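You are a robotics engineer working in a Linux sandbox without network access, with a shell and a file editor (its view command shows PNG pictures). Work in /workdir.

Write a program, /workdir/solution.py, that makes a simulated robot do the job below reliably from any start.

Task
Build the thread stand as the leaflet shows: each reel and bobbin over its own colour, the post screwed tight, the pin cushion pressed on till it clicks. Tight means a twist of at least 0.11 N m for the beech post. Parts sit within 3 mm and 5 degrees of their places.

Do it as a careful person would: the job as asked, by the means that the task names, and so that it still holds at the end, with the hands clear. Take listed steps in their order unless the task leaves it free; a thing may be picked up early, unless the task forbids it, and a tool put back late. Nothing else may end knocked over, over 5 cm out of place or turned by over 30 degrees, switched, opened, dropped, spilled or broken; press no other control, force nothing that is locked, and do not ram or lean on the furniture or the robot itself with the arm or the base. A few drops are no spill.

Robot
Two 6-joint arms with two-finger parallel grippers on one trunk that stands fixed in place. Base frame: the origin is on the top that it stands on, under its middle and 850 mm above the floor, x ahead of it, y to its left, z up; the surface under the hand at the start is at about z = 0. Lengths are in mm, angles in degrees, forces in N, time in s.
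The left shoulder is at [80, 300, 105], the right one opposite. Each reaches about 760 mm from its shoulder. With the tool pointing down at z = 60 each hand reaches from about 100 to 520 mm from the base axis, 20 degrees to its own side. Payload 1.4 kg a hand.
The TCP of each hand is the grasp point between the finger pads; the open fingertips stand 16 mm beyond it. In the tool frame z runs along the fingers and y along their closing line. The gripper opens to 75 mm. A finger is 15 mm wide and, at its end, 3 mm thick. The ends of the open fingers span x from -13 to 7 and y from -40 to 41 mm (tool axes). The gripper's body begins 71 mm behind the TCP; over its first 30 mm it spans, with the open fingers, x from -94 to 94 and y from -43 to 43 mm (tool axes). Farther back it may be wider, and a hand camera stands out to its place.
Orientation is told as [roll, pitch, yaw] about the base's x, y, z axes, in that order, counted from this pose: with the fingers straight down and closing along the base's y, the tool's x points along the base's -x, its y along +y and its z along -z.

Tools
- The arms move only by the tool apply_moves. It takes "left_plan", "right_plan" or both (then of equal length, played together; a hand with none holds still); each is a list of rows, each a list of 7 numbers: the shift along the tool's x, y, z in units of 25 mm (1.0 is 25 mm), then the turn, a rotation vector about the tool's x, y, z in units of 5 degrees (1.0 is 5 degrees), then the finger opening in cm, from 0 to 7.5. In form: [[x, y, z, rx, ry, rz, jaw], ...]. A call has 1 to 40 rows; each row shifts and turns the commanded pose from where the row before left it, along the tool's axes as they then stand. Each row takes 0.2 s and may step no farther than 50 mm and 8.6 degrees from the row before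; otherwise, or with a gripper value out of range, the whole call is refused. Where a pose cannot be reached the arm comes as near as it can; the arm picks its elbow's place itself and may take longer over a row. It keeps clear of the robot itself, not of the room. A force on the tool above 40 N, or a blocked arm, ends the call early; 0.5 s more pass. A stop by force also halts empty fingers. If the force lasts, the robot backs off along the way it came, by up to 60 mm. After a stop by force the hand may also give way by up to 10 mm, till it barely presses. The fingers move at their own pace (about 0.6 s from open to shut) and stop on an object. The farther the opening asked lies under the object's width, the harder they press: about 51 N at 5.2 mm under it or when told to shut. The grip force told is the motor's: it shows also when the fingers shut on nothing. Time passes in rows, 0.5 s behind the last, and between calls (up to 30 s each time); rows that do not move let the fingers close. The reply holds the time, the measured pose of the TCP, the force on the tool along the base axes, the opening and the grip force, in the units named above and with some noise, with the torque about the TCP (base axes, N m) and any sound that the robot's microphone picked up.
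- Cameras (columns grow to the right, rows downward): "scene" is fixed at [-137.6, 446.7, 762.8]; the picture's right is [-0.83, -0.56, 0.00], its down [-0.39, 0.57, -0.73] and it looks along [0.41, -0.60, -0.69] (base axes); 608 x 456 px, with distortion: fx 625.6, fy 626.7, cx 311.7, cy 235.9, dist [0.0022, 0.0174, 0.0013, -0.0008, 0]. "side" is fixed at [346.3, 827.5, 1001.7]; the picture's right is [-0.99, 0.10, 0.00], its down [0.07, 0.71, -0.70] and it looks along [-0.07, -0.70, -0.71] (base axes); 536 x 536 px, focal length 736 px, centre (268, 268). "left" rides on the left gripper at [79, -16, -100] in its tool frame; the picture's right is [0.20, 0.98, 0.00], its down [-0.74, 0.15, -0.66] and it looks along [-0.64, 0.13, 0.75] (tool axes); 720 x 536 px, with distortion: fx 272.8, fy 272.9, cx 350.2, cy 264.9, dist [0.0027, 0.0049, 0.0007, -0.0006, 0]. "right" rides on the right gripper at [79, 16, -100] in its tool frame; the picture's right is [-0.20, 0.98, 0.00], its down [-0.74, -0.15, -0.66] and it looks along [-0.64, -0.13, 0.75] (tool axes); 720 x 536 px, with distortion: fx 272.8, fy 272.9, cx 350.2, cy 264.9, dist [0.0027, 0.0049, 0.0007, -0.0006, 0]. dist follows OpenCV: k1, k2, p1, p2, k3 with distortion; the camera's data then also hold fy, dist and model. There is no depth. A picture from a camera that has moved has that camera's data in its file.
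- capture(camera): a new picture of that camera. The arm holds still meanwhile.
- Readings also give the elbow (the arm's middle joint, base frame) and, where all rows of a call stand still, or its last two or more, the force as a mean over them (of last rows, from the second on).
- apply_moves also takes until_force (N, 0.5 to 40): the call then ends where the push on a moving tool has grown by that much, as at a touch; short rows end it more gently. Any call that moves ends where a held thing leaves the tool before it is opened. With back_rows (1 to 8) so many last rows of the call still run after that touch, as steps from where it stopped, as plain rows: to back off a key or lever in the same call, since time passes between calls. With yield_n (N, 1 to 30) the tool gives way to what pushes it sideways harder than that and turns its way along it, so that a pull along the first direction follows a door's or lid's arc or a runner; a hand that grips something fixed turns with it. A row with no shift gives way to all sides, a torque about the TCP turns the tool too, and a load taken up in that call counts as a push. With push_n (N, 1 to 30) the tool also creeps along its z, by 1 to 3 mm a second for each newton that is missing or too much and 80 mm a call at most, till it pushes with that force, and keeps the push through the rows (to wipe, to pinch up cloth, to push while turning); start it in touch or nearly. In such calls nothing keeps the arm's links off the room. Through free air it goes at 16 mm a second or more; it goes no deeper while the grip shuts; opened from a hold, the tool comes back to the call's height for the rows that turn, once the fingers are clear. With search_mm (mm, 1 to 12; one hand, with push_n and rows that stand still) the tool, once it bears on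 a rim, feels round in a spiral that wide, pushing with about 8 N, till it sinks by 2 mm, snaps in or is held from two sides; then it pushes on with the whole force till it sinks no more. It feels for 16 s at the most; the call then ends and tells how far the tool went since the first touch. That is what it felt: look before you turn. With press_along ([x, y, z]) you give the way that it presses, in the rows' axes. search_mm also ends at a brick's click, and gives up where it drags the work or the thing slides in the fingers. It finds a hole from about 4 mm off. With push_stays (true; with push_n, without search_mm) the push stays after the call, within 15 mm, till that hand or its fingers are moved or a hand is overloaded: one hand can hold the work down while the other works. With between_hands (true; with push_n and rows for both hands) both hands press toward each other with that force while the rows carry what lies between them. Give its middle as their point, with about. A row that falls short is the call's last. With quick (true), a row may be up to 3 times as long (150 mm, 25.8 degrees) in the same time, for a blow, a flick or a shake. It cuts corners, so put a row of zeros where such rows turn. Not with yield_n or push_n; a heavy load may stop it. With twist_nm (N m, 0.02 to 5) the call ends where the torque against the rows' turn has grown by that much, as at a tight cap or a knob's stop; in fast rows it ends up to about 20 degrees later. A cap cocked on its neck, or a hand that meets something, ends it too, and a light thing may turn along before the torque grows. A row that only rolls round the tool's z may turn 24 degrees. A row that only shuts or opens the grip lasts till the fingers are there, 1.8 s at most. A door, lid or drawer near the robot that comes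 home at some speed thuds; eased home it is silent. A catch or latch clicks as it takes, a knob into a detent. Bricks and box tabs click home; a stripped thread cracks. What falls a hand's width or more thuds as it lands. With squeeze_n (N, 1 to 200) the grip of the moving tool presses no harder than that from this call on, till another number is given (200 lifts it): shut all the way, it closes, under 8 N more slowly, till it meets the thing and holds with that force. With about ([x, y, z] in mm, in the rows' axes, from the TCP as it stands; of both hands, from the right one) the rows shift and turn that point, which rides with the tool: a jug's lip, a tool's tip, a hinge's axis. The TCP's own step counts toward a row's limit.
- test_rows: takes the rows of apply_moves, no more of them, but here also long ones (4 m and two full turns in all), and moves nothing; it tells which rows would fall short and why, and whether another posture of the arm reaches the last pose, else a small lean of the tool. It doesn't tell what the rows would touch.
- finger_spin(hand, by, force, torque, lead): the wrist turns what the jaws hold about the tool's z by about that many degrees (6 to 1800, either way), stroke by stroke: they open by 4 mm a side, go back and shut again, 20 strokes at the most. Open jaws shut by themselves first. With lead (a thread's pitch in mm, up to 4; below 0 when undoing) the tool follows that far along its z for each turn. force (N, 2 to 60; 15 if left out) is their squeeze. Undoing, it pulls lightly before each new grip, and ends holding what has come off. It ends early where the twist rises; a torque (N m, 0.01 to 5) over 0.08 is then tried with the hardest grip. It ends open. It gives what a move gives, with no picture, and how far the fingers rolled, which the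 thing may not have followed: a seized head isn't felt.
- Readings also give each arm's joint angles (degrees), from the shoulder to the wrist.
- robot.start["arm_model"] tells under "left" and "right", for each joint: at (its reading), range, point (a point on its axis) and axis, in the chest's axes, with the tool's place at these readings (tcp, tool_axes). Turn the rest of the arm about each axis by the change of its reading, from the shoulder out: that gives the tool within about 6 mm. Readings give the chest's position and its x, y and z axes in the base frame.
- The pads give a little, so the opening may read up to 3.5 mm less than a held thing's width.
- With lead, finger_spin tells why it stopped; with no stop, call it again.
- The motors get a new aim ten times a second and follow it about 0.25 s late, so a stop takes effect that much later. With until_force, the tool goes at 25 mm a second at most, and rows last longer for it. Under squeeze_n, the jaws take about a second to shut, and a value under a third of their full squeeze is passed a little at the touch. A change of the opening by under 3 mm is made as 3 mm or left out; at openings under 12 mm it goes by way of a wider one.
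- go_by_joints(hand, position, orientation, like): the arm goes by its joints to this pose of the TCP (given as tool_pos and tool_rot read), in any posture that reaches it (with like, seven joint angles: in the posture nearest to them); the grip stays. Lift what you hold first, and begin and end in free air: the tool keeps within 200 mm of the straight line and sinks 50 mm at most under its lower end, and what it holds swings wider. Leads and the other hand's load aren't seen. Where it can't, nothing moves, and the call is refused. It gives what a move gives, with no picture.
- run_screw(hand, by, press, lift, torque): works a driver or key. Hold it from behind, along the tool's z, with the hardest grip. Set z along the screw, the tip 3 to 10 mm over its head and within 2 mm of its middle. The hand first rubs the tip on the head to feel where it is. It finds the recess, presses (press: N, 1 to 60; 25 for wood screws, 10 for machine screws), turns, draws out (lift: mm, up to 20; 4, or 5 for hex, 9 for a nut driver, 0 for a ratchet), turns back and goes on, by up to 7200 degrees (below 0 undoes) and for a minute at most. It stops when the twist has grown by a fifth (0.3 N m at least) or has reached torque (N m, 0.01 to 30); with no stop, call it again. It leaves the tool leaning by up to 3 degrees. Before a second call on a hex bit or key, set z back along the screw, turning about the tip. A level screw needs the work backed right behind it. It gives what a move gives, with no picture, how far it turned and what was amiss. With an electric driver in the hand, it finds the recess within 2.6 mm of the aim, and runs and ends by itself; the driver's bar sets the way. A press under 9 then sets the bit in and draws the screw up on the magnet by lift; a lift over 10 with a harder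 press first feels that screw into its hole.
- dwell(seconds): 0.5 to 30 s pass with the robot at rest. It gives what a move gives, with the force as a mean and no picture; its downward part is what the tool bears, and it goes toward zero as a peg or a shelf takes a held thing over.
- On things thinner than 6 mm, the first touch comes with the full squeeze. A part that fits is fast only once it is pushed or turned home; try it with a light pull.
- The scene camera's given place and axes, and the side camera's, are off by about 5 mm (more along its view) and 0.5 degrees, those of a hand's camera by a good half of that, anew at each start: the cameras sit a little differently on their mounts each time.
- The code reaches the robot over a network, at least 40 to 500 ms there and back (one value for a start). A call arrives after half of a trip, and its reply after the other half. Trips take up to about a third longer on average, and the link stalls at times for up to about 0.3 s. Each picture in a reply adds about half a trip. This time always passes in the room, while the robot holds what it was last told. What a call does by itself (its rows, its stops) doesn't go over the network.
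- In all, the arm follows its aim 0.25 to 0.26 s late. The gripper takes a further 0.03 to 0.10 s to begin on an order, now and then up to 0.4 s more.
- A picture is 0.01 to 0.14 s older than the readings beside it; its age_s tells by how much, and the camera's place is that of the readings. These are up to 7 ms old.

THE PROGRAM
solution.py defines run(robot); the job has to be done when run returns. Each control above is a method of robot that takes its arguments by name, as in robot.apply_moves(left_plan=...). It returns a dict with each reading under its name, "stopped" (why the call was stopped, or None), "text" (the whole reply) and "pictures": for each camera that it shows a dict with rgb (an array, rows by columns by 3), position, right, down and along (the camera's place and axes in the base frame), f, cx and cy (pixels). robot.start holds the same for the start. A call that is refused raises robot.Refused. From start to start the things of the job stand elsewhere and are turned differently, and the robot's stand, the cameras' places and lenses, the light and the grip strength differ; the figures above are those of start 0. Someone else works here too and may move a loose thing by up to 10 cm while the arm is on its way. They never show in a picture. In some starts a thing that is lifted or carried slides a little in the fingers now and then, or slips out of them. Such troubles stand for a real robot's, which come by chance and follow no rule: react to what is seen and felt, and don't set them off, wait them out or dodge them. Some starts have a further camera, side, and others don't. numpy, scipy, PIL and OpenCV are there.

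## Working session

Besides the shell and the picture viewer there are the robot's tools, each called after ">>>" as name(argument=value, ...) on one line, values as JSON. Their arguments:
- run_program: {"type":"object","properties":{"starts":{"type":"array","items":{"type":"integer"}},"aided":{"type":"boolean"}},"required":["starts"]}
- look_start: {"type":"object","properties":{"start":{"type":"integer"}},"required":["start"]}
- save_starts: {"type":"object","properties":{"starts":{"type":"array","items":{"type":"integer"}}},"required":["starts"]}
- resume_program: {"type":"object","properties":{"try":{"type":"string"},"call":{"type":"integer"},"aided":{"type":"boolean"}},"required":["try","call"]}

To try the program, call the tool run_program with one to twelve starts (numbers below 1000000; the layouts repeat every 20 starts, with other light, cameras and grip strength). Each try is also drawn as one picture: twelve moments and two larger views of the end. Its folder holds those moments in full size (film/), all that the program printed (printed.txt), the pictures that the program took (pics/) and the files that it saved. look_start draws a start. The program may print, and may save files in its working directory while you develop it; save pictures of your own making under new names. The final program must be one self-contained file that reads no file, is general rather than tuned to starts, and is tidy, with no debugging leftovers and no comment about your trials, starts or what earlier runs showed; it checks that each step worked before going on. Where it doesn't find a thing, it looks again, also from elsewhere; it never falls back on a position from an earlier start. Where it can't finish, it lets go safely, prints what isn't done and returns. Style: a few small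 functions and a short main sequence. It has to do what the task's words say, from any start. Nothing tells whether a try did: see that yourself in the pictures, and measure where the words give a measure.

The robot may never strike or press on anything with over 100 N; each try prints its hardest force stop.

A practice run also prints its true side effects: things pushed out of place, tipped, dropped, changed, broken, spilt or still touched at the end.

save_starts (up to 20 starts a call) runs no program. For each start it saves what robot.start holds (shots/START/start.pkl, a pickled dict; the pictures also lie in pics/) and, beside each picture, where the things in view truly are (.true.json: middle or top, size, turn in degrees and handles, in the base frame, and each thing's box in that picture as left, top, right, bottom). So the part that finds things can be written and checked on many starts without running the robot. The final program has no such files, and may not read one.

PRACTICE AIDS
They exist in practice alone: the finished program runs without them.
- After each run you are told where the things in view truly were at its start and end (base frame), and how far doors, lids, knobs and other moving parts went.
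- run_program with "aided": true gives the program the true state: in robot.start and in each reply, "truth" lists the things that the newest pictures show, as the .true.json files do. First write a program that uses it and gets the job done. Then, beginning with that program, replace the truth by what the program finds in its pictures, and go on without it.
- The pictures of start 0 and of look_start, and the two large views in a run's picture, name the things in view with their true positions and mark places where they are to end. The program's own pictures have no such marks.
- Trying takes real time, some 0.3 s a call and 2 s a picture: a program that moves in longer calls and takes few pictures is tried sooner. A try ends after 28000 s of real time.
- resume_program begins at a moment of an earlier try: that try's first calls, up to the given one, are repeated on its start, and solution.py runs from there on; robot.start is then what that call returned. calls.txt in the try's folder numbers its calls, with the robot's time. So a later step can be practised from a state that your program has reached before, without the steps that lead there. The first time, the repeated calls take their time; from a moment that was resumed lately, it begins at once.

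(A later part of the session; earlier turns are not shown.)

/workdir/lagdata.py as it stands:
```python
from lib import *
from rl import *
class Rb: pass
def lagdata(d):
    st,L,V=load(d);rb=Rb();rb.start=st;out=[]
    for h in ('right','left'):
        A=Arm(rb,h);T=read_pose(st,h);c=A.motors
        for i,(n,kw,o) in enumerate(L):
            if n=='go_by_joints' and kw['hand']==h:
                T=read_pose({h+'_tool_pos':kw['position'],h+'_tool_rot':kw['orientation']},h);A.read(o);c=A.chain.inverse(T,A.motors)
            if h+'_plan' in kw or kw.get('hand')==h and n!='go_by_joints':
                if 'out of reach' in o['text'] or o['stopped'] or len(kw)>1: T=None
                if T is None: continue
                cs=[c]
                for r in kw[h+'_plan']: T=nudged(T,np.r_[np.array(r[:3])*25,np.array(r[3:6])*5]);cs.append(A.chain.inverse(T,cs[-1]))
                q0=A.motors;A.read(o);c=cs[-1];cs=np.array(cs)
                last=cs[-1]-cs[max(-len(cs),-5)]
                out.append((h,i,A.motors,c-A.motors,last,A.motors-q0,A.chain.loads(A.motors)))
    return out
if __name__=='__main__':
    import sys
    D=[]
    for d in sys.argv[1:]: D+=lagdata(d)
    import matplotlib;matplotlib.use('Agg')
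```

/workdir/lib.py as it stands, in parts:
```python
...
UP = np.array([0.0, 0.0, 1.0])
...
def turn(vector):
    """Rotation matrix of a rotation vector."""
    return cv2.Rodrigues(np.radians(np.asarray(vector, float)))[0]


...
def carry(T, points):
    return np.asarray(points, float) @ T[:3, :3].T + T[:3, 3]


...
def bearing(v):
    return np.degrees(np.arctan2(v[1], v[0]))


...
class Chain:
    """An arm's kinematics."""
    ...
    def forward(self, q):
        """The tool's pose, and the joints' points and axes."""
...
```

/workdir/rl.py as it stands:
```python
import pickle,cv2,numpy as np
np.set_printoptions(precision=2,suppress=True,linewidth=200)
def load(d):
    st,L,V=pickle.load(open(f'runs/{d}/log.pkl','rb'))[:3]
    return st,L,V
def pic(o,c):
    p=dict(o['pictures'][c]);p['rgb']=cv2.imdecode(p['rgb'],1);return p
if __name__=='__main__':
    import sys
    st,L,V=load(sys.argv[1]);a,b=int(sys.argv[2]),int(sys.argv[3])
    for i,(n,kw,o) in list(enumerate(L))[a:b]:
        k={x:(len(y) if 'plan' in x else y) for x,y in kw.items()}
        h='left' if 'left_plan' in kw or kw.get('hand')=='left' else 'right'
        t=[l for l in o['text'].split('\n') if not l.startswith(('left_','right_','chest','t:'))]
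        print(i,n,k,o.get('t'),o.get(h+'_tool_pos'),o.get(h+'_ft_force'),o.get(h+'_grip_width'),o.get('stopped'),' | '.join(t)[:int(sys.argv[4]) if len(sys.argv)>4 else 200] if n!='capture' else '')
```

```bash
cd /workdir && cat > sends.py <<'E'
import pickle,sys,numpy as np
from lib import *
np.set_printoptions(precision=2,suppress=True,linewidth=200,sign=' ',floatmode='fixed')
S=pickle.load(open(f'runs/{sys.argv[1]}/log.pkl','rb'))[4];prev={}
for i,h,m0,c0,c1,m1,T,n in S:
    tip=carry(T,[0,0,0]) if len(sys.argv)>4 else T[:3,3]-UP*62;R=turn([0,0,bearing(tip[:2]-[60,300 if h=='left' else -300])])
    if int(sys.argv[2])<=i<int(sys.argv[3]) and h in prev: print(i,n,'push',(c1-m0)[:5],'dq',(m1-m0)[:5],'lag',(c1-m1)[:5],'d',(tip-prev[h])@R)
    prev[h]=tip
E
python3 sends.py 016_start17 0 62
```

```text
1 18 push [ 35.02  29.29 -13.54 -10.47  -0.38] dq [ 35.07  27.83 -12.90 -10.54   0.06] lag [-0.05  1.46 -0.65  0.07 -0.44] d [ 174.37 -185.44 -118.55]
3 1 push [-1.10 -2.84  5.37 -5.74 -0.95] dq [-0.74 -1.00  4.58 -4.56 -0.43] lag [-0.36 -1.84  0.79 -1.18 -0.52] d [  2.72   2.36 -12.60]
4 1 push [-0.02 -0.15  0.40 -1.33 -0.24] dq [ 0.10 -0.23  0.87 -1.34  0.05] lag [-0.12  0.08 -0.47  0.01 -0.29] d [ 2.41  0.07 -2.01]
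5 1 push [-0.12  0.08 -0.40  0.98 -0.29] dq [-0.01  0.06 -0.11  0.35  0.03] lag [-0.11  0.02 -0.29  0.63 -0.32] d [-1.07 -0.07  0.01]
6 2 push [-0.11  1.91 -0.29  0.38 -0.32] dq [ 0.01  0.31  0.02  0.07  0.02] lag [-0.12  1.60 -0.31  0.31 -0.34] d [-0.44 -0.00 -2.41]
7 3 push [ 1.03  1.45 -0.31  0.40 -0.34] dq [ 0.57 -0.03  0.07 -0.06  0.39] lag [ 0.46  1.48 -0.38  0.45 -0.73] d [-0.03 -1.24 -0.10]
8 3 push [ 0.65  1.44 -0.38  0.59 -0.36] dq [ 0.07 -0.00 -0.02  0.02  0.09] lag [ 0.58  1.44 -0.36  0.57 -0.45] d [ 0.00 -0.22  0.10]
9 3 push [ 0.64  1.45 -0.36  0.64 -0.36] dq [ 0.01 -0.01  0.02 -0.01  0.00] lag [ 0.62  1.46 -0.39  0.65 -0.36] d [-0.04 -0.09  0.00]
10 3 push [ 0.62  1.45 -0.39  0.55 -0.36] dq [ 0.01 -0.01  0.02 -0.01  0.00] lag [ 0.61  1.46 -0.41  0.56 -0.36] d [-0.04 -0.09  0.00]
11 1 push [ 0.02  1.20 -3.34  3.00 -0.36] dq [-0.01  0.10 -2.27  2.47  0.11] lag [ 0.03  1.11 -1.07  0.53 -0.47] d [-1.94  0.33  9.22]
12 2 push [-0.72  0.79 -3.71  3.08 -0.86] dq [-0.37  0.06 -2.35  2.30 -0.39] lag [-0.35  0.73 -1.36  0.78 -0.47] d [-1.31  1.48  9.82]
13 1 push [-0.23 -2.81  5.75 -5.46 -0.83] dq [ 0.02 -1.33  5.52 -4.68 -0.21] lag [-0.25 -1.48  0.24 -0.77 -0.62] d [ -0.38  -0.29 -14.48]
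14 1 push [-0.25 -0.15  0.24 -1.21 -0.24] dq [-0.01 -0.04  0.48 -0.94 -0.02] lag [-0.23 -0.11 -0.24 -0.27 -0.22] d [ 2.15 -0.06 -1.71]
15 2 push [-0.23  1.97 -0.24 -0.27 -0.22] dq [ 0.07  0.20  0.33 -0.33  0.12] lag [-0.31  1.77 -0.57  0.06 -0.34] d [ 0.10 -0.45 -2.91]
16 3 push [ 0.69  1.45 -0.40 -1.13 -0.34] dq [ 0.36 -0.10  0.21 -0.21  0.09] lag [ 0.33  1.54 -0.61 -0.92 -0.43] d [ 0.12 -2.50 -0.20]
17 3 push [-0.91  1.42 -0.40 -1.13 -0.36] dq [-0.37 -0.04  0.02  0.02 -0.02] lag [-0.54  1.46 -0.42 -1.15 -0.34] d [-0.16  0.13  0.20]
18 3 push [-0.52  1.45 -0.40 -1.40 -0.34] dq [-0.01  0.01 -0.02  0.01  0.02] lag [-0.51  1.44 -0.38 -1.41 -0.36] d [ 0.05  0.04 -0.00]
19 3 push [-0.52  1.45 -0.38 -1.48 -0.36] dq [-0.01  0.04 -0.06  0.02 -0.00] lag [-0.51  1.41 -0.32 -1.50 -0.36] d [ 0.13  0.05 -0.00]
20 1 push [-0.02  1.15 -3.28  2.98 -0.36] dq [ 0.10  0.04 -0.89  1.56 -0.10] lag [-0.12  1.12 -2.39  1.42 -0.26] d [-3.17  0.08  3.52]
21 2 push [-0.22  1.59 -6.35  5.10 -0.35] dq [-0.08  0.38 -5.02  4.54  0.02] lag [-0.13  1.21 -1.34  0.57 -0.38] d [-0.83  0.41 19.21]
22 2 push [-0.01 -2.29  5.72 -5.64 -0.41] dq [ 0.13 -1.00  5.84 -5.14 -0.00] lag [-0.14 -1.28 -0.13 -0.50 -0.40] d [  0.31  -0.09 -18.29]
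23 1 push [-0.14 -0.15 -0.13 -1.23 -0.36] dq [-0.02  0.05  0.55 -1.30  0.07] lag [-0.13 -0.20 -0.67  0.07 -0.43] d [ 3.40  0.21 -2.62]
24 1 push [-0.13 -0.15 -0.40  1.14 -0.36] dq [-0.04  0.08 -0.08  0.30 -0.10] lag [-0.09 -0.23 -0.32  0.84 -0.26] d [-0.98  0.03 -0.30]
25 1 push [ 0.28 -0.15 -0.32  0.99 -0.26] dq [ 0.18 -0.05  0.19 -0.04 -0.00] lag [ 0.10 -0.10 -0.51  1.03 -0.26] d [-0.57 -0.02 -0.50]
26 2 push [ 0.02  1.71 -0.40  0.38 -0.26] dq [ 0.03  0.18  0.09 -0.07  0.12] lag [-0.01  1.54 -0.49  0.45 -0.38] d [-0.09 -0.24 -1.70]
27 3 push [-0.05  1.37 -0.40 -1.68 -0.36] dq [-0.05  0.03 -0.04 -0.37 -0.30] lag [ 0.00  1.34 -0.36 -1.31 -0.06] d [ 1.75 -0.57  0.09]
28 2 push [-0.88  1.36 -0.36 -1.07 -0.06] dq [-0.29  0.11 -0.12  0.11 -0.02] lag [-0.59  1.25 -0.24 -1.17 -0.04] d [-0.02  0.02 -0.30]
29 2 push [-0.58  1.32 -0.24 -1.23 -0.04] dq [-0.06 -0.01  0.02 -0.00 -0.09] lag [-0.53  1.33 -0.26 -1.22  0.05] d [-0.04 -0.03 -0.00]
30 3 push [-0.58  1.32 -0.26 -1.35  0.05] dq [-0.00 -0.00  0.03 -0.02 -0.00] lag [-0.58  1.32 -0.28 -1.33  0.05] d [ 0.00 -0.00 -0.10]
31 1 push [-0.02  1.17 -3.53  3.21  0.05] dq [ 0.13 -0.08 -1.50  1.99 -0.00] lag [-0.15  1.25 -2.02  1.22  0.05] d [-2.60  0.05  7.12]
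32 2 push [ 0.51  2.36 -7.05  5.42  0.55] dq [ 0.45  1.03 -5.24  4.50  0.44] lag [ 0.06  1.34 -1.81  0.92  0.11] d [ 0.09 -1.14 15.49]
33 2 push [ 0.10 -2.21  5.32 -5.33 -0.74] dq [-0.03 -0.60  5.10 -4.69 -0.24] lag [ 0.13 -1.60  0.22 -0.64 -0.50] d [  1.19  -0.29 -17.91]
34 1 push [ 0.10 -0.15  0.22 -1.09 -0.24] dq [ 0.03 -0.10  0.88 -1.19  0.09] lag [ 0.06 -0.05 -0.66  0.10 -0.33] d [ 1.66 -0.03 -3.11]
35 1 push [ 0.06 -0.05 -0.40  0.90 -0.33] dq [-0.00  0.06  0.50 -0.06  0.02] lag [ 0.06 -0.11 -0.90  0.96 -0.35] d [-1.74  0.00 -2.69]
36 1 push [ 0.06 -0.11 -0.40 -0.93 -0.35] dq [-0.03 -0.05  0.46 -0.71 -0.02] lag [ 0.09 -0.06 -0.86 -0.23 -0.33] d [ 1.20  0.02 -1.61]
37 1 push [ 0.09 -0.06  1.00 -0.23 -0.33] dq [ 0.04 -0.06  1.20 -0.84  0.02] lag [ 0.05  0.00 -0.20  0.61 -0.35] d [-1.24 -0.03 -4.89]
38 1 push [ 0.05 -1.91 -0.20  0.38 -0.35] dq [-0.04 -0.46  0.21 -0.24 -0.05] lag [ 0.09 -1.44 -0.41  0.62 -0.30] d [ 0.35  0.10  2.51]
39 2 push [ 0.09  1.24 -4.81  4.42 -0.30] dq [-0.01  0.13 -2.33  2.90  0.05] lag [ 0.11  1.11 -2.48  1.52 -0.35] d [-3.14 -0.06  9.22]
40 2 push [-0.16  3.24 -9.19  6.29 -0.37] dq [-0.06  1.65 -7.41  4.96 -0.02] lag [-0.10  1.60 -1.79  1.33 -0.34] d [  6.04   0.15  20.64]
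42 2 push [ 0.73 -1.91  5.29 -4.89 -0.37] dq [ 0.58 -0.70  5.54 -4.54  0.01] lag [ 0.15 -1.21 -0.25 -0.34 -0.38] d [ -0.78  -3.61 -19.20]
43 1 push [-1.01 -0.15 -0.25 -1.15 -0.36] dq [-0.40  0.03  0.07 -0.90  0.07] lag [-0.61 -0.18 -0.31 -0.25 -0.43] d [ 3.56  0.48 -0.32]
44 1 push [-0.76 -0.15 -0.31  1.20 -0.36] dq [-0.39  0.06 -0.11  0.36 -0.11] lag [-0.38 -0.21 -0.20  0.84 -0.25] d [-1.09  3.08  0.00]
45 1 push [ 0.98 -0.15 -0.20  0.99 -0.25] dq [ 0.58  0.04 -0.12  0.18  0.02] lag [ 0.40 -0.19 -0.08  0.81 -0.27] d [-0.29 -1.79  0.20]
46 3 push [ 0.02  2.18 -0.08  0.38 -0.27] dq [ 0.02  0.39  0.37 -0.17  0.03] lag [ 0.00  1.79 -0.45  0.54 -0.30] d [-0.79 -0.13 -4.61]
47 3 push [-1.11  1.42 -0.40  1.06 -0.30] dq [-0.54  0.12 -0.21  0.19 -0.31] lag [-0.57  1.30 -0.19  0.87  0.01] d [-0.05  0.74 -0.01]
48 3 push [-0.69  1.42 -0.19  1.09  0.01] dq [-0.04 -0.11  0.19 -0.18 -0.01] lag [-0.65  1.53 -0.38  1.26  0.02] d [ 0.04  0.31  0.00]
49 3 push [-0.64  1.42 -0.38  1.28  0.02] dq [-0.04  0.01 -0.01  0.01 -0.11] lag [-0.61  1.41 -0.37  1.27  0.13] d [-0.00  0.00 -0.00]
50 3 push [-0.66  1.42 -0.37  1.36  0.13] dq [-0.01 -0.03  0.02  0.00  0.02] lag [-0.65  1.45 -0.39  1.36  0.11] d [-0.09 -0.02  0.10]
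51 1 push [-0.02  1.20 -3.37  3.02  0.11] dq [ 0.17  0.12 -2.03  2.21  0.00] lag [-0.19  1.09 -1.34  0.81  0.10] d [-1.74  0.02  8.01]
52 2 push [-0.29  2.16 -6.33  4.51  0.63] dq [-0.06  1.01 -4.64  3.22  0.39] lag [-0.23  1.16 -1.69  1.29  0.24] d [  2.96   1.63  12.98]
53 2 push [-0.11 -2.52  5.68 -5.06  0.20] dq [ 0.09 -1.09  5.76 -4.67  0.02] lag [-0.21 -1.42 -0.09 -0.39  0.18] d [ -0.99  -0.06 -17.18]
54 1 push [-0.21 -0.15 -0.09 -1.07  0.18] dq [-0.09 -0.02  0.42 -0.80 -0.04] lag [-0.11 -0.13 -0.51 -0.27  0.21] d [ 1.78  0.07 -1.61]
55 1 push [-0.11 -0.13 -0.40  0.89  0.21] dq [-0.03 -0.01  0.06  0.05  0.02] lag [-0.08 -0.11 -0.46  0.84  0.19] d [-0.45 -0.05 -0.20]
56 2 push [-0.08  1.84 -0.40  0.38  0.19] dq [ 0.02  0.09  0.11  0.00 -0.11] lag [-0.11  1.75 -0.51  0.37  0.30] d [-0.44  0.04 -1.20]
57 4 push [ 0.28  1.53 -0.40  1.47  0.30] dq [ 0.24  0.13 -0.05  0.21  0.12] lag [ 0.04  1.40 -0.35  1.26  0.18] d [-0.74 -0.66 -0.80]
58 3 push [-0.48  1.43 -0.35  1.32  0.18] dq [-0.21 -0.04  0.11 -0.07  0.02] lag [-0.27  1.47 -0.46  1.40  0.16] d [-0.11 -0.01 -0.20]
59 3 push [-0.46  1.41 -0.40  1.42  0.16] dq [-0.10 -0.01 -0.00  0.02 -0.02] lag [-0.36  1.42 -0.40  1.40  0.19] d [-0.06  0.08  0.10]
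60 4 push [-0.28  1.42 -0.40  1.50  0.19] dq [ 0.04 -0.01 -0.01  0.02  0.01] lag [-0.32  1.43 -0.39  1.48  0.18] d [-0.04 -0.03  0.10]
61 1 push [-0.11  1.21 -3.38  3.03  0.18] dq [ 0.07  0.01 -1.59  1.98  0.03] lag [-0.18  1.20 -1.79  1.05  0.15] d [-2.37 -0.01  6.82]
```

```bash
cd /workdir && cat > t.py <<'E'
from lagdata import *
st0=load('008_start17')[0];ch=Chain(st0,'left')
def tau(o,q,h='left'):
    T,P,A=ch.forward(q);F=np.array(o[h+'_ft_force']);M=np.array(o[h+'_ft_torque'])
    return -(np.cross(A,T[:3,3]-P)@F/1000+A@M)
L=load('008_start17')[1]
X=[(q,lag,tau(L[i][2],q)) for h,i,q,lag,*_ in lagdata('008_start17') if h=='left' and i>40]
D=pickle.load(open('runs/016_start17/log.pkl','rb'));L=D[1]
Y=[(m1,c1-m1,tau(L[i][2],m1)) for i,h,m0,c0,c1,m1,T,n in D[4]]
for Z in(X,Y[:40],Y[40:80],Y[80:]):
    lag=np.array([z[1] for z in Z]);t=np.array([z[2] for z in Z])
    print(len(Z),[ (np.polyfit(t[:,j],lag[:,j],1).round(2).tolist(),np.corrcoef(t[:,j],lag[:,j])[0,1].round(2).item()) for j in range(5)])
for z in Y[:16]: print(z[1],z[2])
print(L[5][2]['text'])
E
python3 t.py
```

```text
8 [([0.48, -0.2], 0.57), ([0.27, 0.67], 0.42), ([0.51, -0.02], 0.73), ([-0.13, -0.15], -0.09), ([0.23, 0.21], 0.11)]
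40 [([0.64, -0.08], 0.67), ([0.24, 0.55], 0.18), ([0.56, -0.73], 0.74), ([-0.25, 0.07], -0.19), ([0.5, -0.29], 0.3)]
40 [([0.71, -0.11], 0.72), ([0.36, 0.47], 0.29), ([0.52, -0.79], 0.81), ([-0.55, 0.77], -0.58), ([0.4, -0.08], 0.18)]
42 [([0.74, -0.03], 0.67), ([0.45, 0.61], 0.45), ([0.44, -0.7], 0.78), ([-0.21, 0.33], -0.16), ([-0.14, 0.24], -0.08)]
[ 0.24  1.1  -1.09  1.05  0.36 -0.15] [ 0.07 -0.31 -0.89 -0.68 -0.06  0.02]
[-0.05  1.46 -0.65  0.07 -0.44 -0.66] [ 0.1   0.   -0.27 -0.35 -0.03 -0.02]
[-0.36 -1.84  0.79 -1.18 -0.52 -0.57] [-0.39  0.11  0.91  0.94  0.16 -0.05]
[-0.12  0.08 -0.47  0.01 -0.29 -0.21] [-0.02  0.05 -0.07 -0.13  0.01 -0.05]
[-0.11  0.02 -0.29  0.63 -0.32 -0.29] [-0.05 -0.23 -0.25 -0.11  0.   -0.07]
[-0.12  1.6  -0.31  0.31 -0.34 -0.3 ] [-0.19  1.07  0.37 -0.31  0.06 -0.03]
[ 0.46  1.48 -0.38  0.45 -0.73 -0.26] [ 0.52  0.57 -0.35 -0.78 -0.19  0.05]
[ 0.58  1.44 -0.36  0.57 -0.45 -0.23] [ 0.38  1.22  0.6  -0.14 -0.15  0.01]
[ 0.62  1.46 -0.39  0.65 -0.36 -0.24] [ 0.75  1.75  1.05  0.02 -0.25  0.09]
[ 0.61  1.46 -0.41  0.56 -0.36 -0.25] [ 0.43  1.76  1.14  0.09 -0.17 -0.01]
[ 0.03  1.11 -1.07  0.53 -0.47 -0.24] [ 0.24 -0.56 -1.34 -1.17 -0.12  0.02]
[-0.35  0.73 -1.36  0.78 -0.47  0.35] [ 0.16 -0.35 -0.73 -0.63 -0.11  0.05]
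[-0.25 -1.48  0.24 -0.77 -0.62  0.47] [ 0.37  0.36  1.01  0.89 -0.21  0.07]
[-0.23 -0.11 -0.24 -0.27 -0.22  0.31] [ 0.2   0.35  0.67  0.49 -0.11  0.05]
[-0.31  1.77 -0.57  0.06 -0.34  0.23] [-0.24  1.77  1.32  0.26  0.1  -0.01]
[ 0.33  1.54 -0.61 -0.92 -0.43  0.27] [ 0.1   0.5  -0.42 -0.83 -0.05  0.03]
t: 300.4
left_tool_pos: [258.5, -97.1, 93.6]
left_tool_rot: [-0.5, -13.2, -65.5]
left_ft_force: [-0.5, 0.4, -0.6]
left_ft_torque: [-0.02, -0.04, 0.07]
left_grip_width: 4.6
left_gripper_force: 54.9
left_joint angles: [63.3, 37.6, 0.0, 60.9, 68.4, 89.0, -2.2]
left_elbow: [141.0, 137.9, 314.1]
right_tool_pos: [282.5, -406.1, 202.8]
right_tool_rot: [-1.9, -16.0, -22.8]
right_ft_force: [-1.1, 0.0, -0.8]
right_ft_torque: [0.03, 0.04, -0.03]
right_grip_width: 40.9
right_gripper_force: 0.0
right_joint angles: [-24.3, -8.0, 0.0, 93.5, 78.5, 91.4, -1.4]
right_elbow: [45.0, -293.0, 366.2]
left joints allow a turn about the tool's z of: [120.0, -120.0]
chest position: [-0.1, 0.0, 104.7]
chest axes: [[1.0, 0.0, 0.0], [0.0, 1.0, 0.0], [0.0, 0.0, 1.0]]
```

```bash
cd /workdir && ls && wc -l src/*.py && cat mk.sh && cat src/a_geo.py src/b_shapes.py
```

```text
__pycache__
arm0.py
cache
e1.py
fing.pkl
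fing.py
kin.py
lagdata.py
lib.py
mk.sh
mont.py
ov.py
pf.py
pics
pnp.pkl
pnp.py
rl.py
runs
sends.py
shots
solution.py
src
src_old1
start0
sv.py
t.py
t1.py
t2.py
t3.py
t4.py
t5.py
t6.py
t7.py
t8.py
t9.py
v
vis0.py
x1.py
x2.py
x3.py
x4.py
x5.py
x6.py
x7.py
x8.py
xc.py
   89 src/a_geo.py
  153 src/b_shapes.py
  251 src/c_vision.py
  288 src/d_arm.py
  100 src/e_bench.py
  192 src/f_job.py
  104 src/g_steps.py
   98 src/z_dev.py
 1275 total
#!/bin/bash
# mk.sh main.py [run dir with survey.pkl | run:checkpoint ...] -> dev solution.py ; lib.py for offline use
cd /workdir; cat src/[a-y]_*.py > lib.py; m=$1; shift
python3 - "$@" > /tmp/cal.txt <<'P'
import sys,pickle
C={};S=None
for d in sys.argv[1:]:
    if ':' in d:
        d,n=d.split(':');S=pickle.load(open(f'runs/{d}/states.pkl','rb'))[n];print('resume after',S[0],'calls',file=sys.stderr)
    else:
        k,c=pickle.load(open(f'runs/{d}/survey.pkl','rb'));C[k]=c
print('CACHE = '+repr(C));print('STATE = '+repr(S))
P
cat lib.py $m /tmp/cal.txt src/z_dev.py > solution.py; python3 -m py_compile solution.py
"""Builds the thread stand: post, spindles, reels, bobbins, pin cushion.

Every part is a turned shape of known profile. The hand cameras fit these shapes to the edges in
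their pictures; that calibrates the arms and guides each pick and each insertion.
Lengths are in mm, angles in degrees; a pose is a 4 x 4 matrix.
"""
import copy
import itertools
from collections import namedtuple

import cv2
import numpy as np
from scipy.optimize import least_squares
from scipy.spatial import ConvexHull

inv, norm = np.linalg.inv, np.linalg.norm
UP = np.array([0.0, 0.0, 1.0])


class Failed(Exception):
    """A step did not work."""


# ---------------------------------------------------------------- geometry

def turn(vector):
    """Rotation matrix of a rotation vector."""
    return cv2.Rodrigues(np.radians(np.asarray(vector, float)))[0]


def turn_of(R):
    """Rotation vector of a rotation matrix."""
    v = np.array([R[2, 1] - R[1, 2], R[0, 2] - R[2, 0], R[1, 0] - R[0, 1]]) / 2
    return np.degrees(v * np.arctan2(norm(v), (np.trace(R) - 1) / 2) / max(norm(v), 1e-12))


def pose(place=(0, 0, 0), R=np.eye(3)):
    T = np.eye(4)
    T[:3, :3], T[:3, 3] = R, place
    return T


def carry(T, points):
    return np.asarray(points, float) @ T[:3, :3].T + T[:3, 3]


def nudged(T, step):
    """T shifted and turned along its own axes."""
    return T @ pose(step[:3], turn(step[3:]))


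def step_to(A, B):
    """The step for which nudged(A, step) is B."""
    D = inv(A) @ B
    return np.r_[D[:3, 3], turn_of(D[:3, :3])]


def shifted(T, shift):
    return pose(T[:3, 3] + shift, T[:3, :3])


def raised(T, height):
    return shifted(T, UP * height)


def between(A, B, pace):
    """Poses on the straight way from A to B, at most pace apart, ending with B."""
    shift, swing = B[:3, 3] - A[:3, 3], turn_of(A[:3, :3].T @ B[:3, :3])
    count = int(max(norm(shift) / pace, norm(swing) / (pace / 3))) + 1
    return [pose(A[:3, 3] + share * shift, A[:3, :3] @ turn(share * swing)) for share in np.arange(1, count + 1) / count]


def lean_of(T):
    return np.degrees(np.arccos(np.clip(T[2, 2], -1, 1)))


def bearing(v):
    return np.degrees(np.arctan2(v[1], v[0]))


def circle(n):
    a = np.arange(n) * 2 * np.pi / n
    return np.c_[np.cos(a), np.sin(a), np.zeros(n)]


def hand_axes(yaw, tilt):
    """Fingers down, closing level; tilt swings the fingertips forward."""
    return turn([0, 0, yaw]) @ turn([0, -tilt, 0]) @ np.diag([-1.0, 1.0, -1.0])


# ---------------------------------------------------------------- the parts

# Profiles as (radius, height, surface up to the next point); "own" is the part's colour.
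PROFILES = {
    "reel": [(4.1, 0, "wood"), (15.3, 0, "wood"), (15.3, 2.1, "wood"), (14.6, 2.1, "own"), (14.6, 39.9, "wood"),
             (15.3, 39.9, "wood"), (15.3, 42, "wood"), (4.1, 42, None)],
    "bobbin": [(4, 0, "own"), (10.2, 0, "own"), (10.2, 11.6, "own"), (4, 11.6, None)],
    "spindle": [(0, 0, "shiny"), (2.3, 0, "shiny"), (2.9, 1, "shiny"), (2.9, 18.1, "own"), (7.15, 18.1, "own"),
                (7.15, 26.6, "own"), (2.8, 26.6, "own"), (2.8, 85.4, "own"), (1.2, 89, "own"), (0, 89, None)],
    "post": [(0, 0, "own"), (13.1, 0, "own"), (13.1, 21.6, "own"), (8.7, 30.6, "own"), (8.7, 57, "own"),
             (13.1, 66.3, "own"), (13.1, 95.1, "own"), (4.9, 95.1, "own"), (4.9, 106, "own"), (3.9, 107, "own"),
             (0, 107, None)],
    "cushion": [(0, 0, "wood"), (22, 0, "wood"), (22, 15.5, "wood"), (21, 15.5, "own"), (23.2, 19.5, "own"),
                (22.5, 24.5, "own"), (20.5, 29.5, "own"), (10, 34.5, "own"), (0, 36, None)],
    "ring": [(8, 0, None), (22.5, 0, None), (22.5, 0.01, "own"), (8, 0.01, None)],
}
# Hue range and least saturation of each surface.
COLOURS = {"red": (-20, 12, 0.3), "yellow": (39, 62, 0.5), "green": (80, 170, 0.2), "blue": (195, 240, 0.2),
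           "purple": (250, 305, 0.25), "brass": (30, 56, 0.62), "wood": (18, 42, 0.25), "shiny": (0, 361, -1)}
RINGS = {"green": (48, -48), "blue": (-48, -48), "yellow": (48, 48), "red": (-48, 48)}
FOOT_TOP = 27.0
TRAY_FLOOR = 4.0
RACK_FLOOR = 8.0
PIN_LENGTH = 18.0

# A finger's outline as its camera sees it, from the back of the finger round the tip (tool frame).
FINGER_OUTLINE = np.array([[6.2, 23.7, -50], [6.2, 7.5, -11], [6.2, 2.7, 16], [6.2, 0, 16], [-6.6, 0, 16],
                           [-41.5, 1.4, -25]])


class Block:
    """A convex solid."""

    def __init__(self, corners):
        self.faces = ConvexHull(corners).equations

    def distance(self, points):
        return (points @ self.faces[:, :3].T + self.faces[:, 3]).max(-1)


def box(xs, ys, zs):
    return Block(list(itertools.product(xs, ys, zs)))


def finger_block(*sections):
    """A piece of a finger between sections given as (z, least x, thickness)."""
    return Block([(x, y, z) for z, far, thick in sections for x in (far, 6.2) for y in (0, thick)])


FINGER = [finger_block((16, -6.6, 2.7), (-11, -30, 7.5)), finger_block((-11, -30, 7.5), (-35, -53, 17.5)),
          finger_block((-35, -53, 17.5), (-57, -96, 27)), box((-96, 16), (-45, 30), (-80, -57))]
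BODY = box((-96, 30), (-45, 45), (-200, -71))
CAMERA = box((30, 98), (-38, 38), (-200, -76))


class Gripper:
    """The gripper as a solid."""

    def __init__(self, T, opening, solids=(BODY,)):
        self.pose, self.opening, self.solids = T, opening, solids

    def distance(self, points, gap=True):
        """Roughly how far the points lie outside; without gap, the room between the fingers counts as filled."""
        p = carry(inv(self.pose), points)
        q = p.copy()
        q[..., 1] = np.maximum(np.abs(p[..., 1]) - self.opening / 2, -np.inf if gap else 0)
        return np.min([b.distance(q) for b in FINGER] + [b.distance(p) for b in self.solids], 0)


class Part:
    """A turned part; its pose has the origin under its middle and z along its axis."""

    def __init__(self, kind, colour, T=None):
        self.kind, self.colour, self.pose = kind, colour, T
        self.name = f"{colour} {kind}"
        self.profile = np.array([p[:2] for p in PROFILES[kind]], float)
        self.surfaces = [colour if p[2] == "own" else p[2] for p in PROFILES[kind]]
        self.radius, self.height = self.profile.max(0)
        self.sunk = PIN_LENGTH if kind == "spindle" else 0.0

    def distance(self, points):
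        """Roughly how far the points lie outside of the part."""
        p = carry(inv(self.pose), points)
        r, z = self.profile[1:-1].T
        side = np.hypot(p[..., 0], p[..., 1]) - np.interp(p[..., 2], z + np.arange(len(z)) * 1e-6, r)
        return np.maximum(side, np.abs(p[..., 2] - self.height / 2) - self.height / 2)

    def skin(self):
        """Points on the part's surface."""
        r, z = self.profile[1:-1].T
        rings = [np.interp(h, z + np.arange(len(z)) * 1e-6, r) * circle(12) + h * UP
                 for h in np.linspace(0.1, self.height - 0.1, int(self.height / 6) + 2)]
        return carry(self.pose, np.vstack(rings))

    def outline(self, eye):
        """Contours seen from eye, as points, points a little outward of them, tangents and surfaces."""
        eye = carry(inv(self.pose), eye)
        along = np.roll(self.profile, -1, 0) - self.profile
        along /= np.maximum(norm(along, axis=1, keepdims=True), 1e-9)
        rows = []
        for i, (r, z) in enumerate(self.profile):
            u = circle(int(16 + 2 * r))
            points = r * u + z * UP
            facing = [((eye - points) * (along[j, 1] * u - along[j, 0] * UP)).sum(1) > 0 for j in (i - 1, i)]
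            convex = along[i - 1, 0] * along[i, 1] - along[i - 1, 1] * along[i, 0] > 0
            unlike = self.surfaces[i - 1] != self.surfaces[i]
            for j, side, sign in ((i - 1, 0, 1), (i, 1, -1)):
                seen = facing[side] & np.where(facing[1 - side], unlike, convex)
                outward = sign * (along[j, 0] * u + along[j, 1] * UP)
                if r > 0 and self.surfaces[j]:
                    rows += [(p, o, np.cross(UP, p), self.surfaces[j]) for p, o in zip(points[seen], outward[seen])]
            if self.surfaces[i] and abs(along[i, 1]) > 0.05:
                rows += self.flanks(i, along[i], eye)
        return [row for row in rows if row[0][2] >= self.sunk]

    def flanks(self, i, along, eye):
        """The two lines on which the eye's rays graze the cone from profile point i to the next."""
        start, end = self.profile[i:i + 2]
        cosine = (start[0] + along[0] / along[1] * (eye[2] - start[1])) / max(norm(eye[:2]), 1e-6)
        count = int(norm(end - start) / 2.5)
        if abs(cosine) > 0.95 or count < 1:
            return []
        rows = []
        for sign in (-1, 1):
            u = turn([0, 0, bearing(eye) + sign * np.degrees(np.arccos(cosine))])[:, 0]
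            for r, z in start + np.outer((np.arange(count) + 0.5) / count, end - start):
                rows.append((r * u + z * UP, along[1] * u - along[0] * UP, along[0] * u + along[1] * UP,
                             self.surfaces[i]))
        return rows


class Stand:
    """The foot with the parts mounted so far, whose poses count from the middle of its top."""
    kind = name = "foot"
    block = box((-78, 78), (-78, 78), (-FOOT_TOP, -0.5))

    def __init__(self, T=None):
        self.pose, self.parts = T, []

    def distance(self, points):
        p = carry(inv(self.pose), points)
        return np.min([solid.distance(p) for solid in [self.block, *self.parts]], 0)

    def skin(self):
        return carry(self.pose, np.vstack([UP * 13] + [part.skin() for part in self.parts]))

    def outline(self, eye):
        rows = [(np.r_[place, 0] + r * u, sign * u, np.cross(UP, u), colour) for colour, place in RINGS.items()
                for r, sign in ((22.5, 1), (8.03, -1)) for u in circle(int(12 + 2 * r))]
        for part in self.parts:
            rows += [(point + part.pose[:3, 3], *rest) for point, *rest in part.outline(carry(inv(self.pose), eye))]
        return rows
```

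```bash
cd /workdir && cat src/c_vision.py
```

```text
# ---------------------------------------------------------------- seeing

Outline = namedtuple("Outline", "points pixels normals surfaces")
Sighting = namedtuple("Sighting", "pose weight score count")
NOT_SEEN = Sighting(None, None, 0.0, 0)
WORK_MIDDLE, WORK_REACH = np.array([280, 0]), np.array([200, 600])


class View:
    """One picture, with the pose of its camera and the gripper that stands in it."""

    def __init__(self, picture):
        self.pose = self.gripper = None
        self.rgb = picture["rgb"].astype(np.float32)
        self.focal = np.array([picture["f"], picture.get("fy", picture["f"])])
        self.centre = np.array([picture["cx"], picture["cy"]])
        self.dist = np.array(picture.get("dist", np.zeros(5)), float)
        smooth = cv2.GaussianBlur(self.rgb, (0, 0), 0.7)
        self.tones = np.log(smooth + 25)
        hue, saturation, value = cv2.split(cv2.cvtColor(smooth / 255, cv2.COLOR_RGB2HSV))
        self.masks = {name: (((hue - low) % 360 < high - low) & (saturation > least) & (value > 0.12)) * np.uint8(255)
                      for name, (low, high, least) in COLOURS.items()}

    def pixels(self, points, camera=None):
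        p = carry(inv(self.pose if camera is None else camera), points)
        x, y = np.moveaxis(p[..., :2] / np.maximum(p[..., 2:], 1), -1, 0)
        k1, k2, p1, p2, k3 = self.dist
        r = x * x + y * y
        g = 1 + r * (k1 + r * (k2 + r * k3)) + 2 * p1 * y + 2 * p2 * x
        return np.stack([x * g + p2 * r, y * g + p1 * r], -1) * self.focal + self.centre

    def on_level(self, pixels, z):
        """The points at height z that the pixels show."""
        flat = cv2.undistortPoints(((pixels - self.centre) / self.focal).reshape(-1, 1, 2), np.eye(3), self.dist)
        rays = np.c_[flat[:, 0], np.ones(len(flat))] @ self.pose[:3, :3].T
        return self.pose[:3, 3] + rays * (z - self.pose[2, 3]) / np.minimum(rays[:, 2:], -1e-3)

    def shows(self, pixels, margin=6):
        return ((pixels > margin) & (pixels < np.array(self.rgb.shape[1::-1]) - 1 - margin)).all(-1)

    def normals(self, points, tangents, outward=None):
        """Pixels of the points, and unit normals there to the tangents."""
        pixels = self.pixels(points)
        t = self.pixels(points + 0.01 * tangents) - pixels
        normals = t[..., ::-1] * [1, -1] / np.maximum(norm(t, axis=-1, keepdims=True), 1e-9)
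        if outward is not None:
            normals *= np.sign((normals * (self.pixels(points + 0.01 * outward) - pixels)).sum(-1, keepdims=True))
        return pixels, normals

    def outline(self, thing, others):
        """The part of a thing's outline that nothing hides."""
        points, outward, tangents, surfaces = contour(thing, self.pose[:3, 3], [self.gripper, *others])
        R = thing.pose[:3, :3]
        pixels, normals = self.normals(carry(thing.pose, points), tangents @ R.T, outward @ R.T)
        seen = self.shows(pixels)
        return Outline(points[seen], pixels[seen], normals[seen], surfaces[seen])

    def matches(self, pixels, surfaces):
        """Whether each row of pixels shows the colour of its surface."""
        result = np.zeros(pixels.shape[:2])
        for name in set(surfaces):
            result[surfaces == name] = sample(self.masks[name], pixels[surfaces == name]) / 255
        return result

    def evidence(self, pixels, normals, surfaces):
        """How well an outline suits the picture (0 to 1), for each column of places of its points."""
        inner, outer = pixels - 2 * normals, pixels + 2 * normals
        strength = np.minimum(contrast(sample(self.tones, outer) - sample(self.tones, inner)) / 0.25, 1)
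        return (strength * self.matches(inner, surfaces) * (1 - 0.3 * self.matches(outer, surfaces))).mean(0)


def contour(thing, eye, others):
    """The points of a thing's outline that are in sight from eye, in its own frame."""
    points, outward, tangents, surfaces = map(np.array, zip(*thing.outline(eye)))
    world, seen = carry(thing.pose, points), np.ones(len(points), bool)
    rays = world[:, None] + (eye - world)[:, None] * np.linspace(0.1, 0.9, 50)[:, None] ** 2
    for solid in {thing, *others}:
        seen[seen] = solid.distance(rays[seen]).min(1) > (-0.2 if solid is thing else 0.8)
    return points[seen], outward[seen], tangents[seen], surfaces[seen]


def contrast(jump):
    grey = jump.mean(-1)
    return np.hypot(0.6 * grey, 1.2 * norm(jump - grey[..., None], axis=-1))


def sample(image, pixels):
    pixels = pixels.astype(np.float32)
    return cv2.remap(image, pixels[..., 0], pixels[..., 1], cv2.INTER_LINEAR, borderMode=cv2.BORDER_REPLICATE)


def find_edges(view, pixels, normals, reach, merit):
    """How far along each normal the best edge lies, and how clear it is (0 to 1)."""
    steps = np.arange(-reach - 2, reach + 2.1, 0.5)
    lines = pixels[:, None] + steps[:, None] * normals[:, None]
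    side = normals[:, None, ::-1] * [0.7, -0.7]
    colours = (sample(view.rgb, lines - side) + sample(view.rgb, lines) + sample(view.rgb, lines + side)) / 3
    jump = np.log(colours[:, 6:-2] + 25) - np.log(colours[:, 2:-6] + 25)
    quality = merit(jump, steps[4:-4])
    best = (quality * np.exp(-0.5 * (steps[4:-4] / reach) ** 2)).argmax(1)
    rows = np.arange(len(best))
    window = colours[rows[:, None], best[:, None] + np.arange(9)]
    contrast = window[:, 0] - window[:, -1]
    share = ((window - window[:, -1:]) * contrast[:, None]).sum(2) / ((contrast ** 2).sum(1)[:, None] + 1e-6)
    offsets = steps[best] + 0.5 * np.clip(share, -0.1, 1.1).sum(1) - 0.25
    return offsets, np.clip((quality[rows, best] - 0.06) / 0.2, 0, 1)


def colour_edges(view, outline, reach):
    """Edges at which the outline's own colour ends."""
    def merit(jump, steps):
        inside, outside = (view.matches(outline.pixels[:, None] + (steps[:, None] + d) * outline.normals[:, None],
                                        outline.surfaces) for d in (-1.8, 1.8))
        return contrast(jump) * (0.15 + 0.85 * inside) * (1 - 0.4 * outside)
    return find_edges(view, outline.pixels, outline.normals, reach, merit)


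def fit_step(project, pixels, normals, offsets, clarity, step, spread, blur):
    """The step, of the given spread, that best lays projected points on the found edges."""
    edges = pixels + offsets[:, None] * normals

    def misses(x):
        return ((project(x) - edges) * normals).sum(1)
    for _ in range(6):
        miss = misses(step)
        slope = np.array([misses(step + 1e-3 * e) - miss for e in np.eye(6)]).T / 1e-3
        weights = clarity / (1 + (miss / blur) ** 2) ** 2 / (0.7 + blur) ** 2
        weight = slope.T @ (slope * weights[:, None])
        step = step - np.linalg.solve(weight + np.diag(spread ** -2), slope.T @ (weights * miss) + step / spread ** 2)
    return step, weight, clarity * (np.abs(misses(step)) < 1.2)


def best_shift(view, outline, reach):
    """The shift in the picture that suits the outline best."""
    grid = np.array(list(itertools.product(np.arange(-reach, reach + 0.1, 1.5), repeat=2)))
    merit = view.evidence(outline.pixels[:, None] + grid, outline.normals[:, None], outline.surfaces)
    return grid[(merit - 0.03 * (norm(grid, axis=1) / reach) ** 2).argmax()]


def sight(view, thing, spread, others=(), search=0):
    """Where the picture shows a thing that is thought to be at thing.pose, give or take spread."""
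    guess, step, spread = thing.pose, np.zeros(6), np.array(spread, float)
    try:
        for reach, blur in ((search, 0), (4, 2.0), (2.5, 1.0), (1.5, 0.5)):
            if reach == 0:
                continue
            thing.pose = nudged(guess, step)
            outline = view.outline(thing, others)
            if len(outline.points) < 12:
                return NOT_SEEN
            if blur:
                offsets, clarity = colour_edges(view, outline, reach)
            else:
                offsets, clarity = outline.normals @ best_shift(view, outline, reach), np.ones(len(outline.points))
            step, weight, hits = fit_step(lambda x: view.pixels(carry(nudged(guess, x), outline.points)),
                                          outline.pixels, outline.normals, offsets, clarity, step, spread,
                                          blur or reach)
        own = view.matches((outline.pixels - 2 * outline.normals)[:, None], outline.surfaces)[:, 0]
        return Sighting(nudged(guess, step), weight, (np.minimum(2 * hits, 1) * own).mean(), len(hits))
    finally:
        thing.pose = guess


def find_mount(views, mount):
    """The camera's true pose on the gripper, from the outline of the open fingers."""
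    counts = (14, 8, 1, 4, 14)
    line = np.vstack([a + np.outer(np.arange(1, n + 1) / (n + 1), b - a)
                      for a, b, n in zip(FINGER_OUTLINE, FINGER_OUTLINE[1:], counts)])
    runs = np.repeat(np.diff(FINGER_OUTLINE, axis=0), counts, 0)
    line[:, 1] += views[0].opening / 2
    points, tangents = np.vstack([line, line * [1, -1, 1]]), np.vstack([-runs, runs * [1, -1, 1]])
    view = copy.copy(views[0])
    view.pose, view.rgb = mount, np.max([v.rgb for v in views], 0)
    pixels, normals = view.normals(points, tangents)
    grid = np.array(list(itertools.product(range(-9, 10), range(-9, 10), range(-12, 13, 3)))) @ mount[:3, :3].T
    grey = np.log(cv2.GaussianBlur(view.rgb.mean(2), (0, 0), 1.5) + 20)
    moved = view.pixels(points - grid[:, None])
    gain = np.clip(sample(grey, moved + 2.5 * normals) - sample(grey, moved - 2.5 * normals), -0.3, 0.5)
    step = np.r_[grid[gain.sum(1).argmax()] @ mount[:3, :3], 0, 0, 0]
    for reach in (5, 3, 2, 1.5):
        view.pose = nudged(mount, step)
        pixels, normals = view.normals(points, tangents)
        offsets, clarity = find_edges(view, pixels, normals, reach, lambda jump, _: 0.6 * jump.mean(2))
        step, _, hits = fit_step(lambda x: view.pixels(points, nudged(mount, x)), pixels, normals, offsets,
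                                 clarity, step, np.array([9, 9, 9, 0.6, 0.6, 0.6]), reach / 3)
    if hits.mean() < 0.5:
        raise Failed("the hand camera does not show its fingers")
    return nudged(mount, step)


def likely_places(view, part, floor, count):
    """The places on a floor at which an upright part suits the picture best."""
    eye = view.pose[:3, 3]
    wide = cv2.dilate(view.masks[part.colour], np.ones((17, 17) if part.kind == "ring" else (7, 7)))
    pixels = 2.0 * np.argwhere(wide[::2, ::2])[:, ::-1]
    places = view.on_level(np.r_[pixels, [[0, 0]]], floor + part.height / 2)[:-1] - UP * part.height / 2
    places = places[(np.abs(places[:, :2] - WORK_MIDDLE) < WORK_REACH).all(1)]
    away = places[:, :2] - eye[:2]
    ranges, merit = norm(away, axis=1), np.zeros(len(places))
    for band in np.unique(ranges[ranges < 450] // 30):
        here = ranges // 30 == band
        part.pose = pose([eye[0] + 30 * band + 15, eye[1], floor])
        *vectors, surfaces = (a[::2] for a in contour(part, eye, []))
        x, y = (away[here] / ranges[here, None]).T
        axes = np.array([[x, y, 0 * x], [-y, x, 0 * x], [0 * x, 0 * x, 0 * x + 1]], np.float32)
        points, outward, tangents = (np.einsum("pi,ijn->pnj", v, axes) for v in vectors)
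        merit[here] = view.evidence(*view.normals(points + places[here], tangents, outward), surfaces)
    best = []
    while len(best) < count and merit.max(initial=0) > 0.25:
        best.append(places[merit.argmax()])
        merit[norm(places - best[-1], axis=1) < 20] = 0
    return best


def candidates(view, kind, colour, floor, spread, others=(), count=3):
    """Sightings of upright parts of one kind and colour anywhere in the picture, the best first."""
    part, found = Part(kind, colour), []
    for place in likely_places(view, part, floor, count):
        part.pose = pose(place)
        found.append(sight(view, part, spread, others))
    return sorted((s for s in found if s.score > 0.35), key=lambda s: -s.score)


def find_foot(view, spread, others=()):
    """Looks for the foot anywhere in the picture, by pairs of its rings."""
    rings = [(np.array(at), view.on_level(view.pixels(s.pose[:3, 3]), FOOT_TOP)[0, :2]) for colour, at in RINGS.items()
             for s in candidates(view, "ring", colour, FOOT_TOP, [20, 20, 20, 4, 4, 0.01], others)]
    best = NOT_SEEN
    for (a, seen_a), (b, seen_b) in itertools.combinations(rings, 2):
        if abs(norm(seen_a - seen_b) - norm(a - b)) < 0.15 * norm(a - b):
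            R = turn([0, 0, bearing(seen_a - seen_b) - bearing(a - b)])
            foot = Stand(pose(np.r_[(seen_a + seen_b) / 2 - R[:2, :2] @ (a + b) / 2, FOOT_TOP], R))
            foot.pose = align_rings(view, foot, rings, spread)
            seen = sight(view, foot, spread, others)
            best = max(best, seen, key=lambda s: s.score * s.count)
            if best.score > 0.75 and best.count > 150:
                break
    return best


def align_rings(view, foot, rings, spread):
    """The foot's pose that lays its rings on the ones that were seen near them."""
    near = [(np.r_[at, 0], view.pixels(np.r_[seen, FOOT_TOP])) for at, seen in rings
            if norm(carry(foot.pose, np.r_[at, 0])[:2] - seen) < 25]
    points, pixels = map(np.array, zip(*near))

    def misses(x):
        return np.r_[(view.pixels(carry(nudged(foot.pose, x), points)) - pixels).ravel(), x / spread]
    return nudged(foot.pose, least_squares(misses, np.zeros(6), diff_step=None, x_scale=1.0).x)
```

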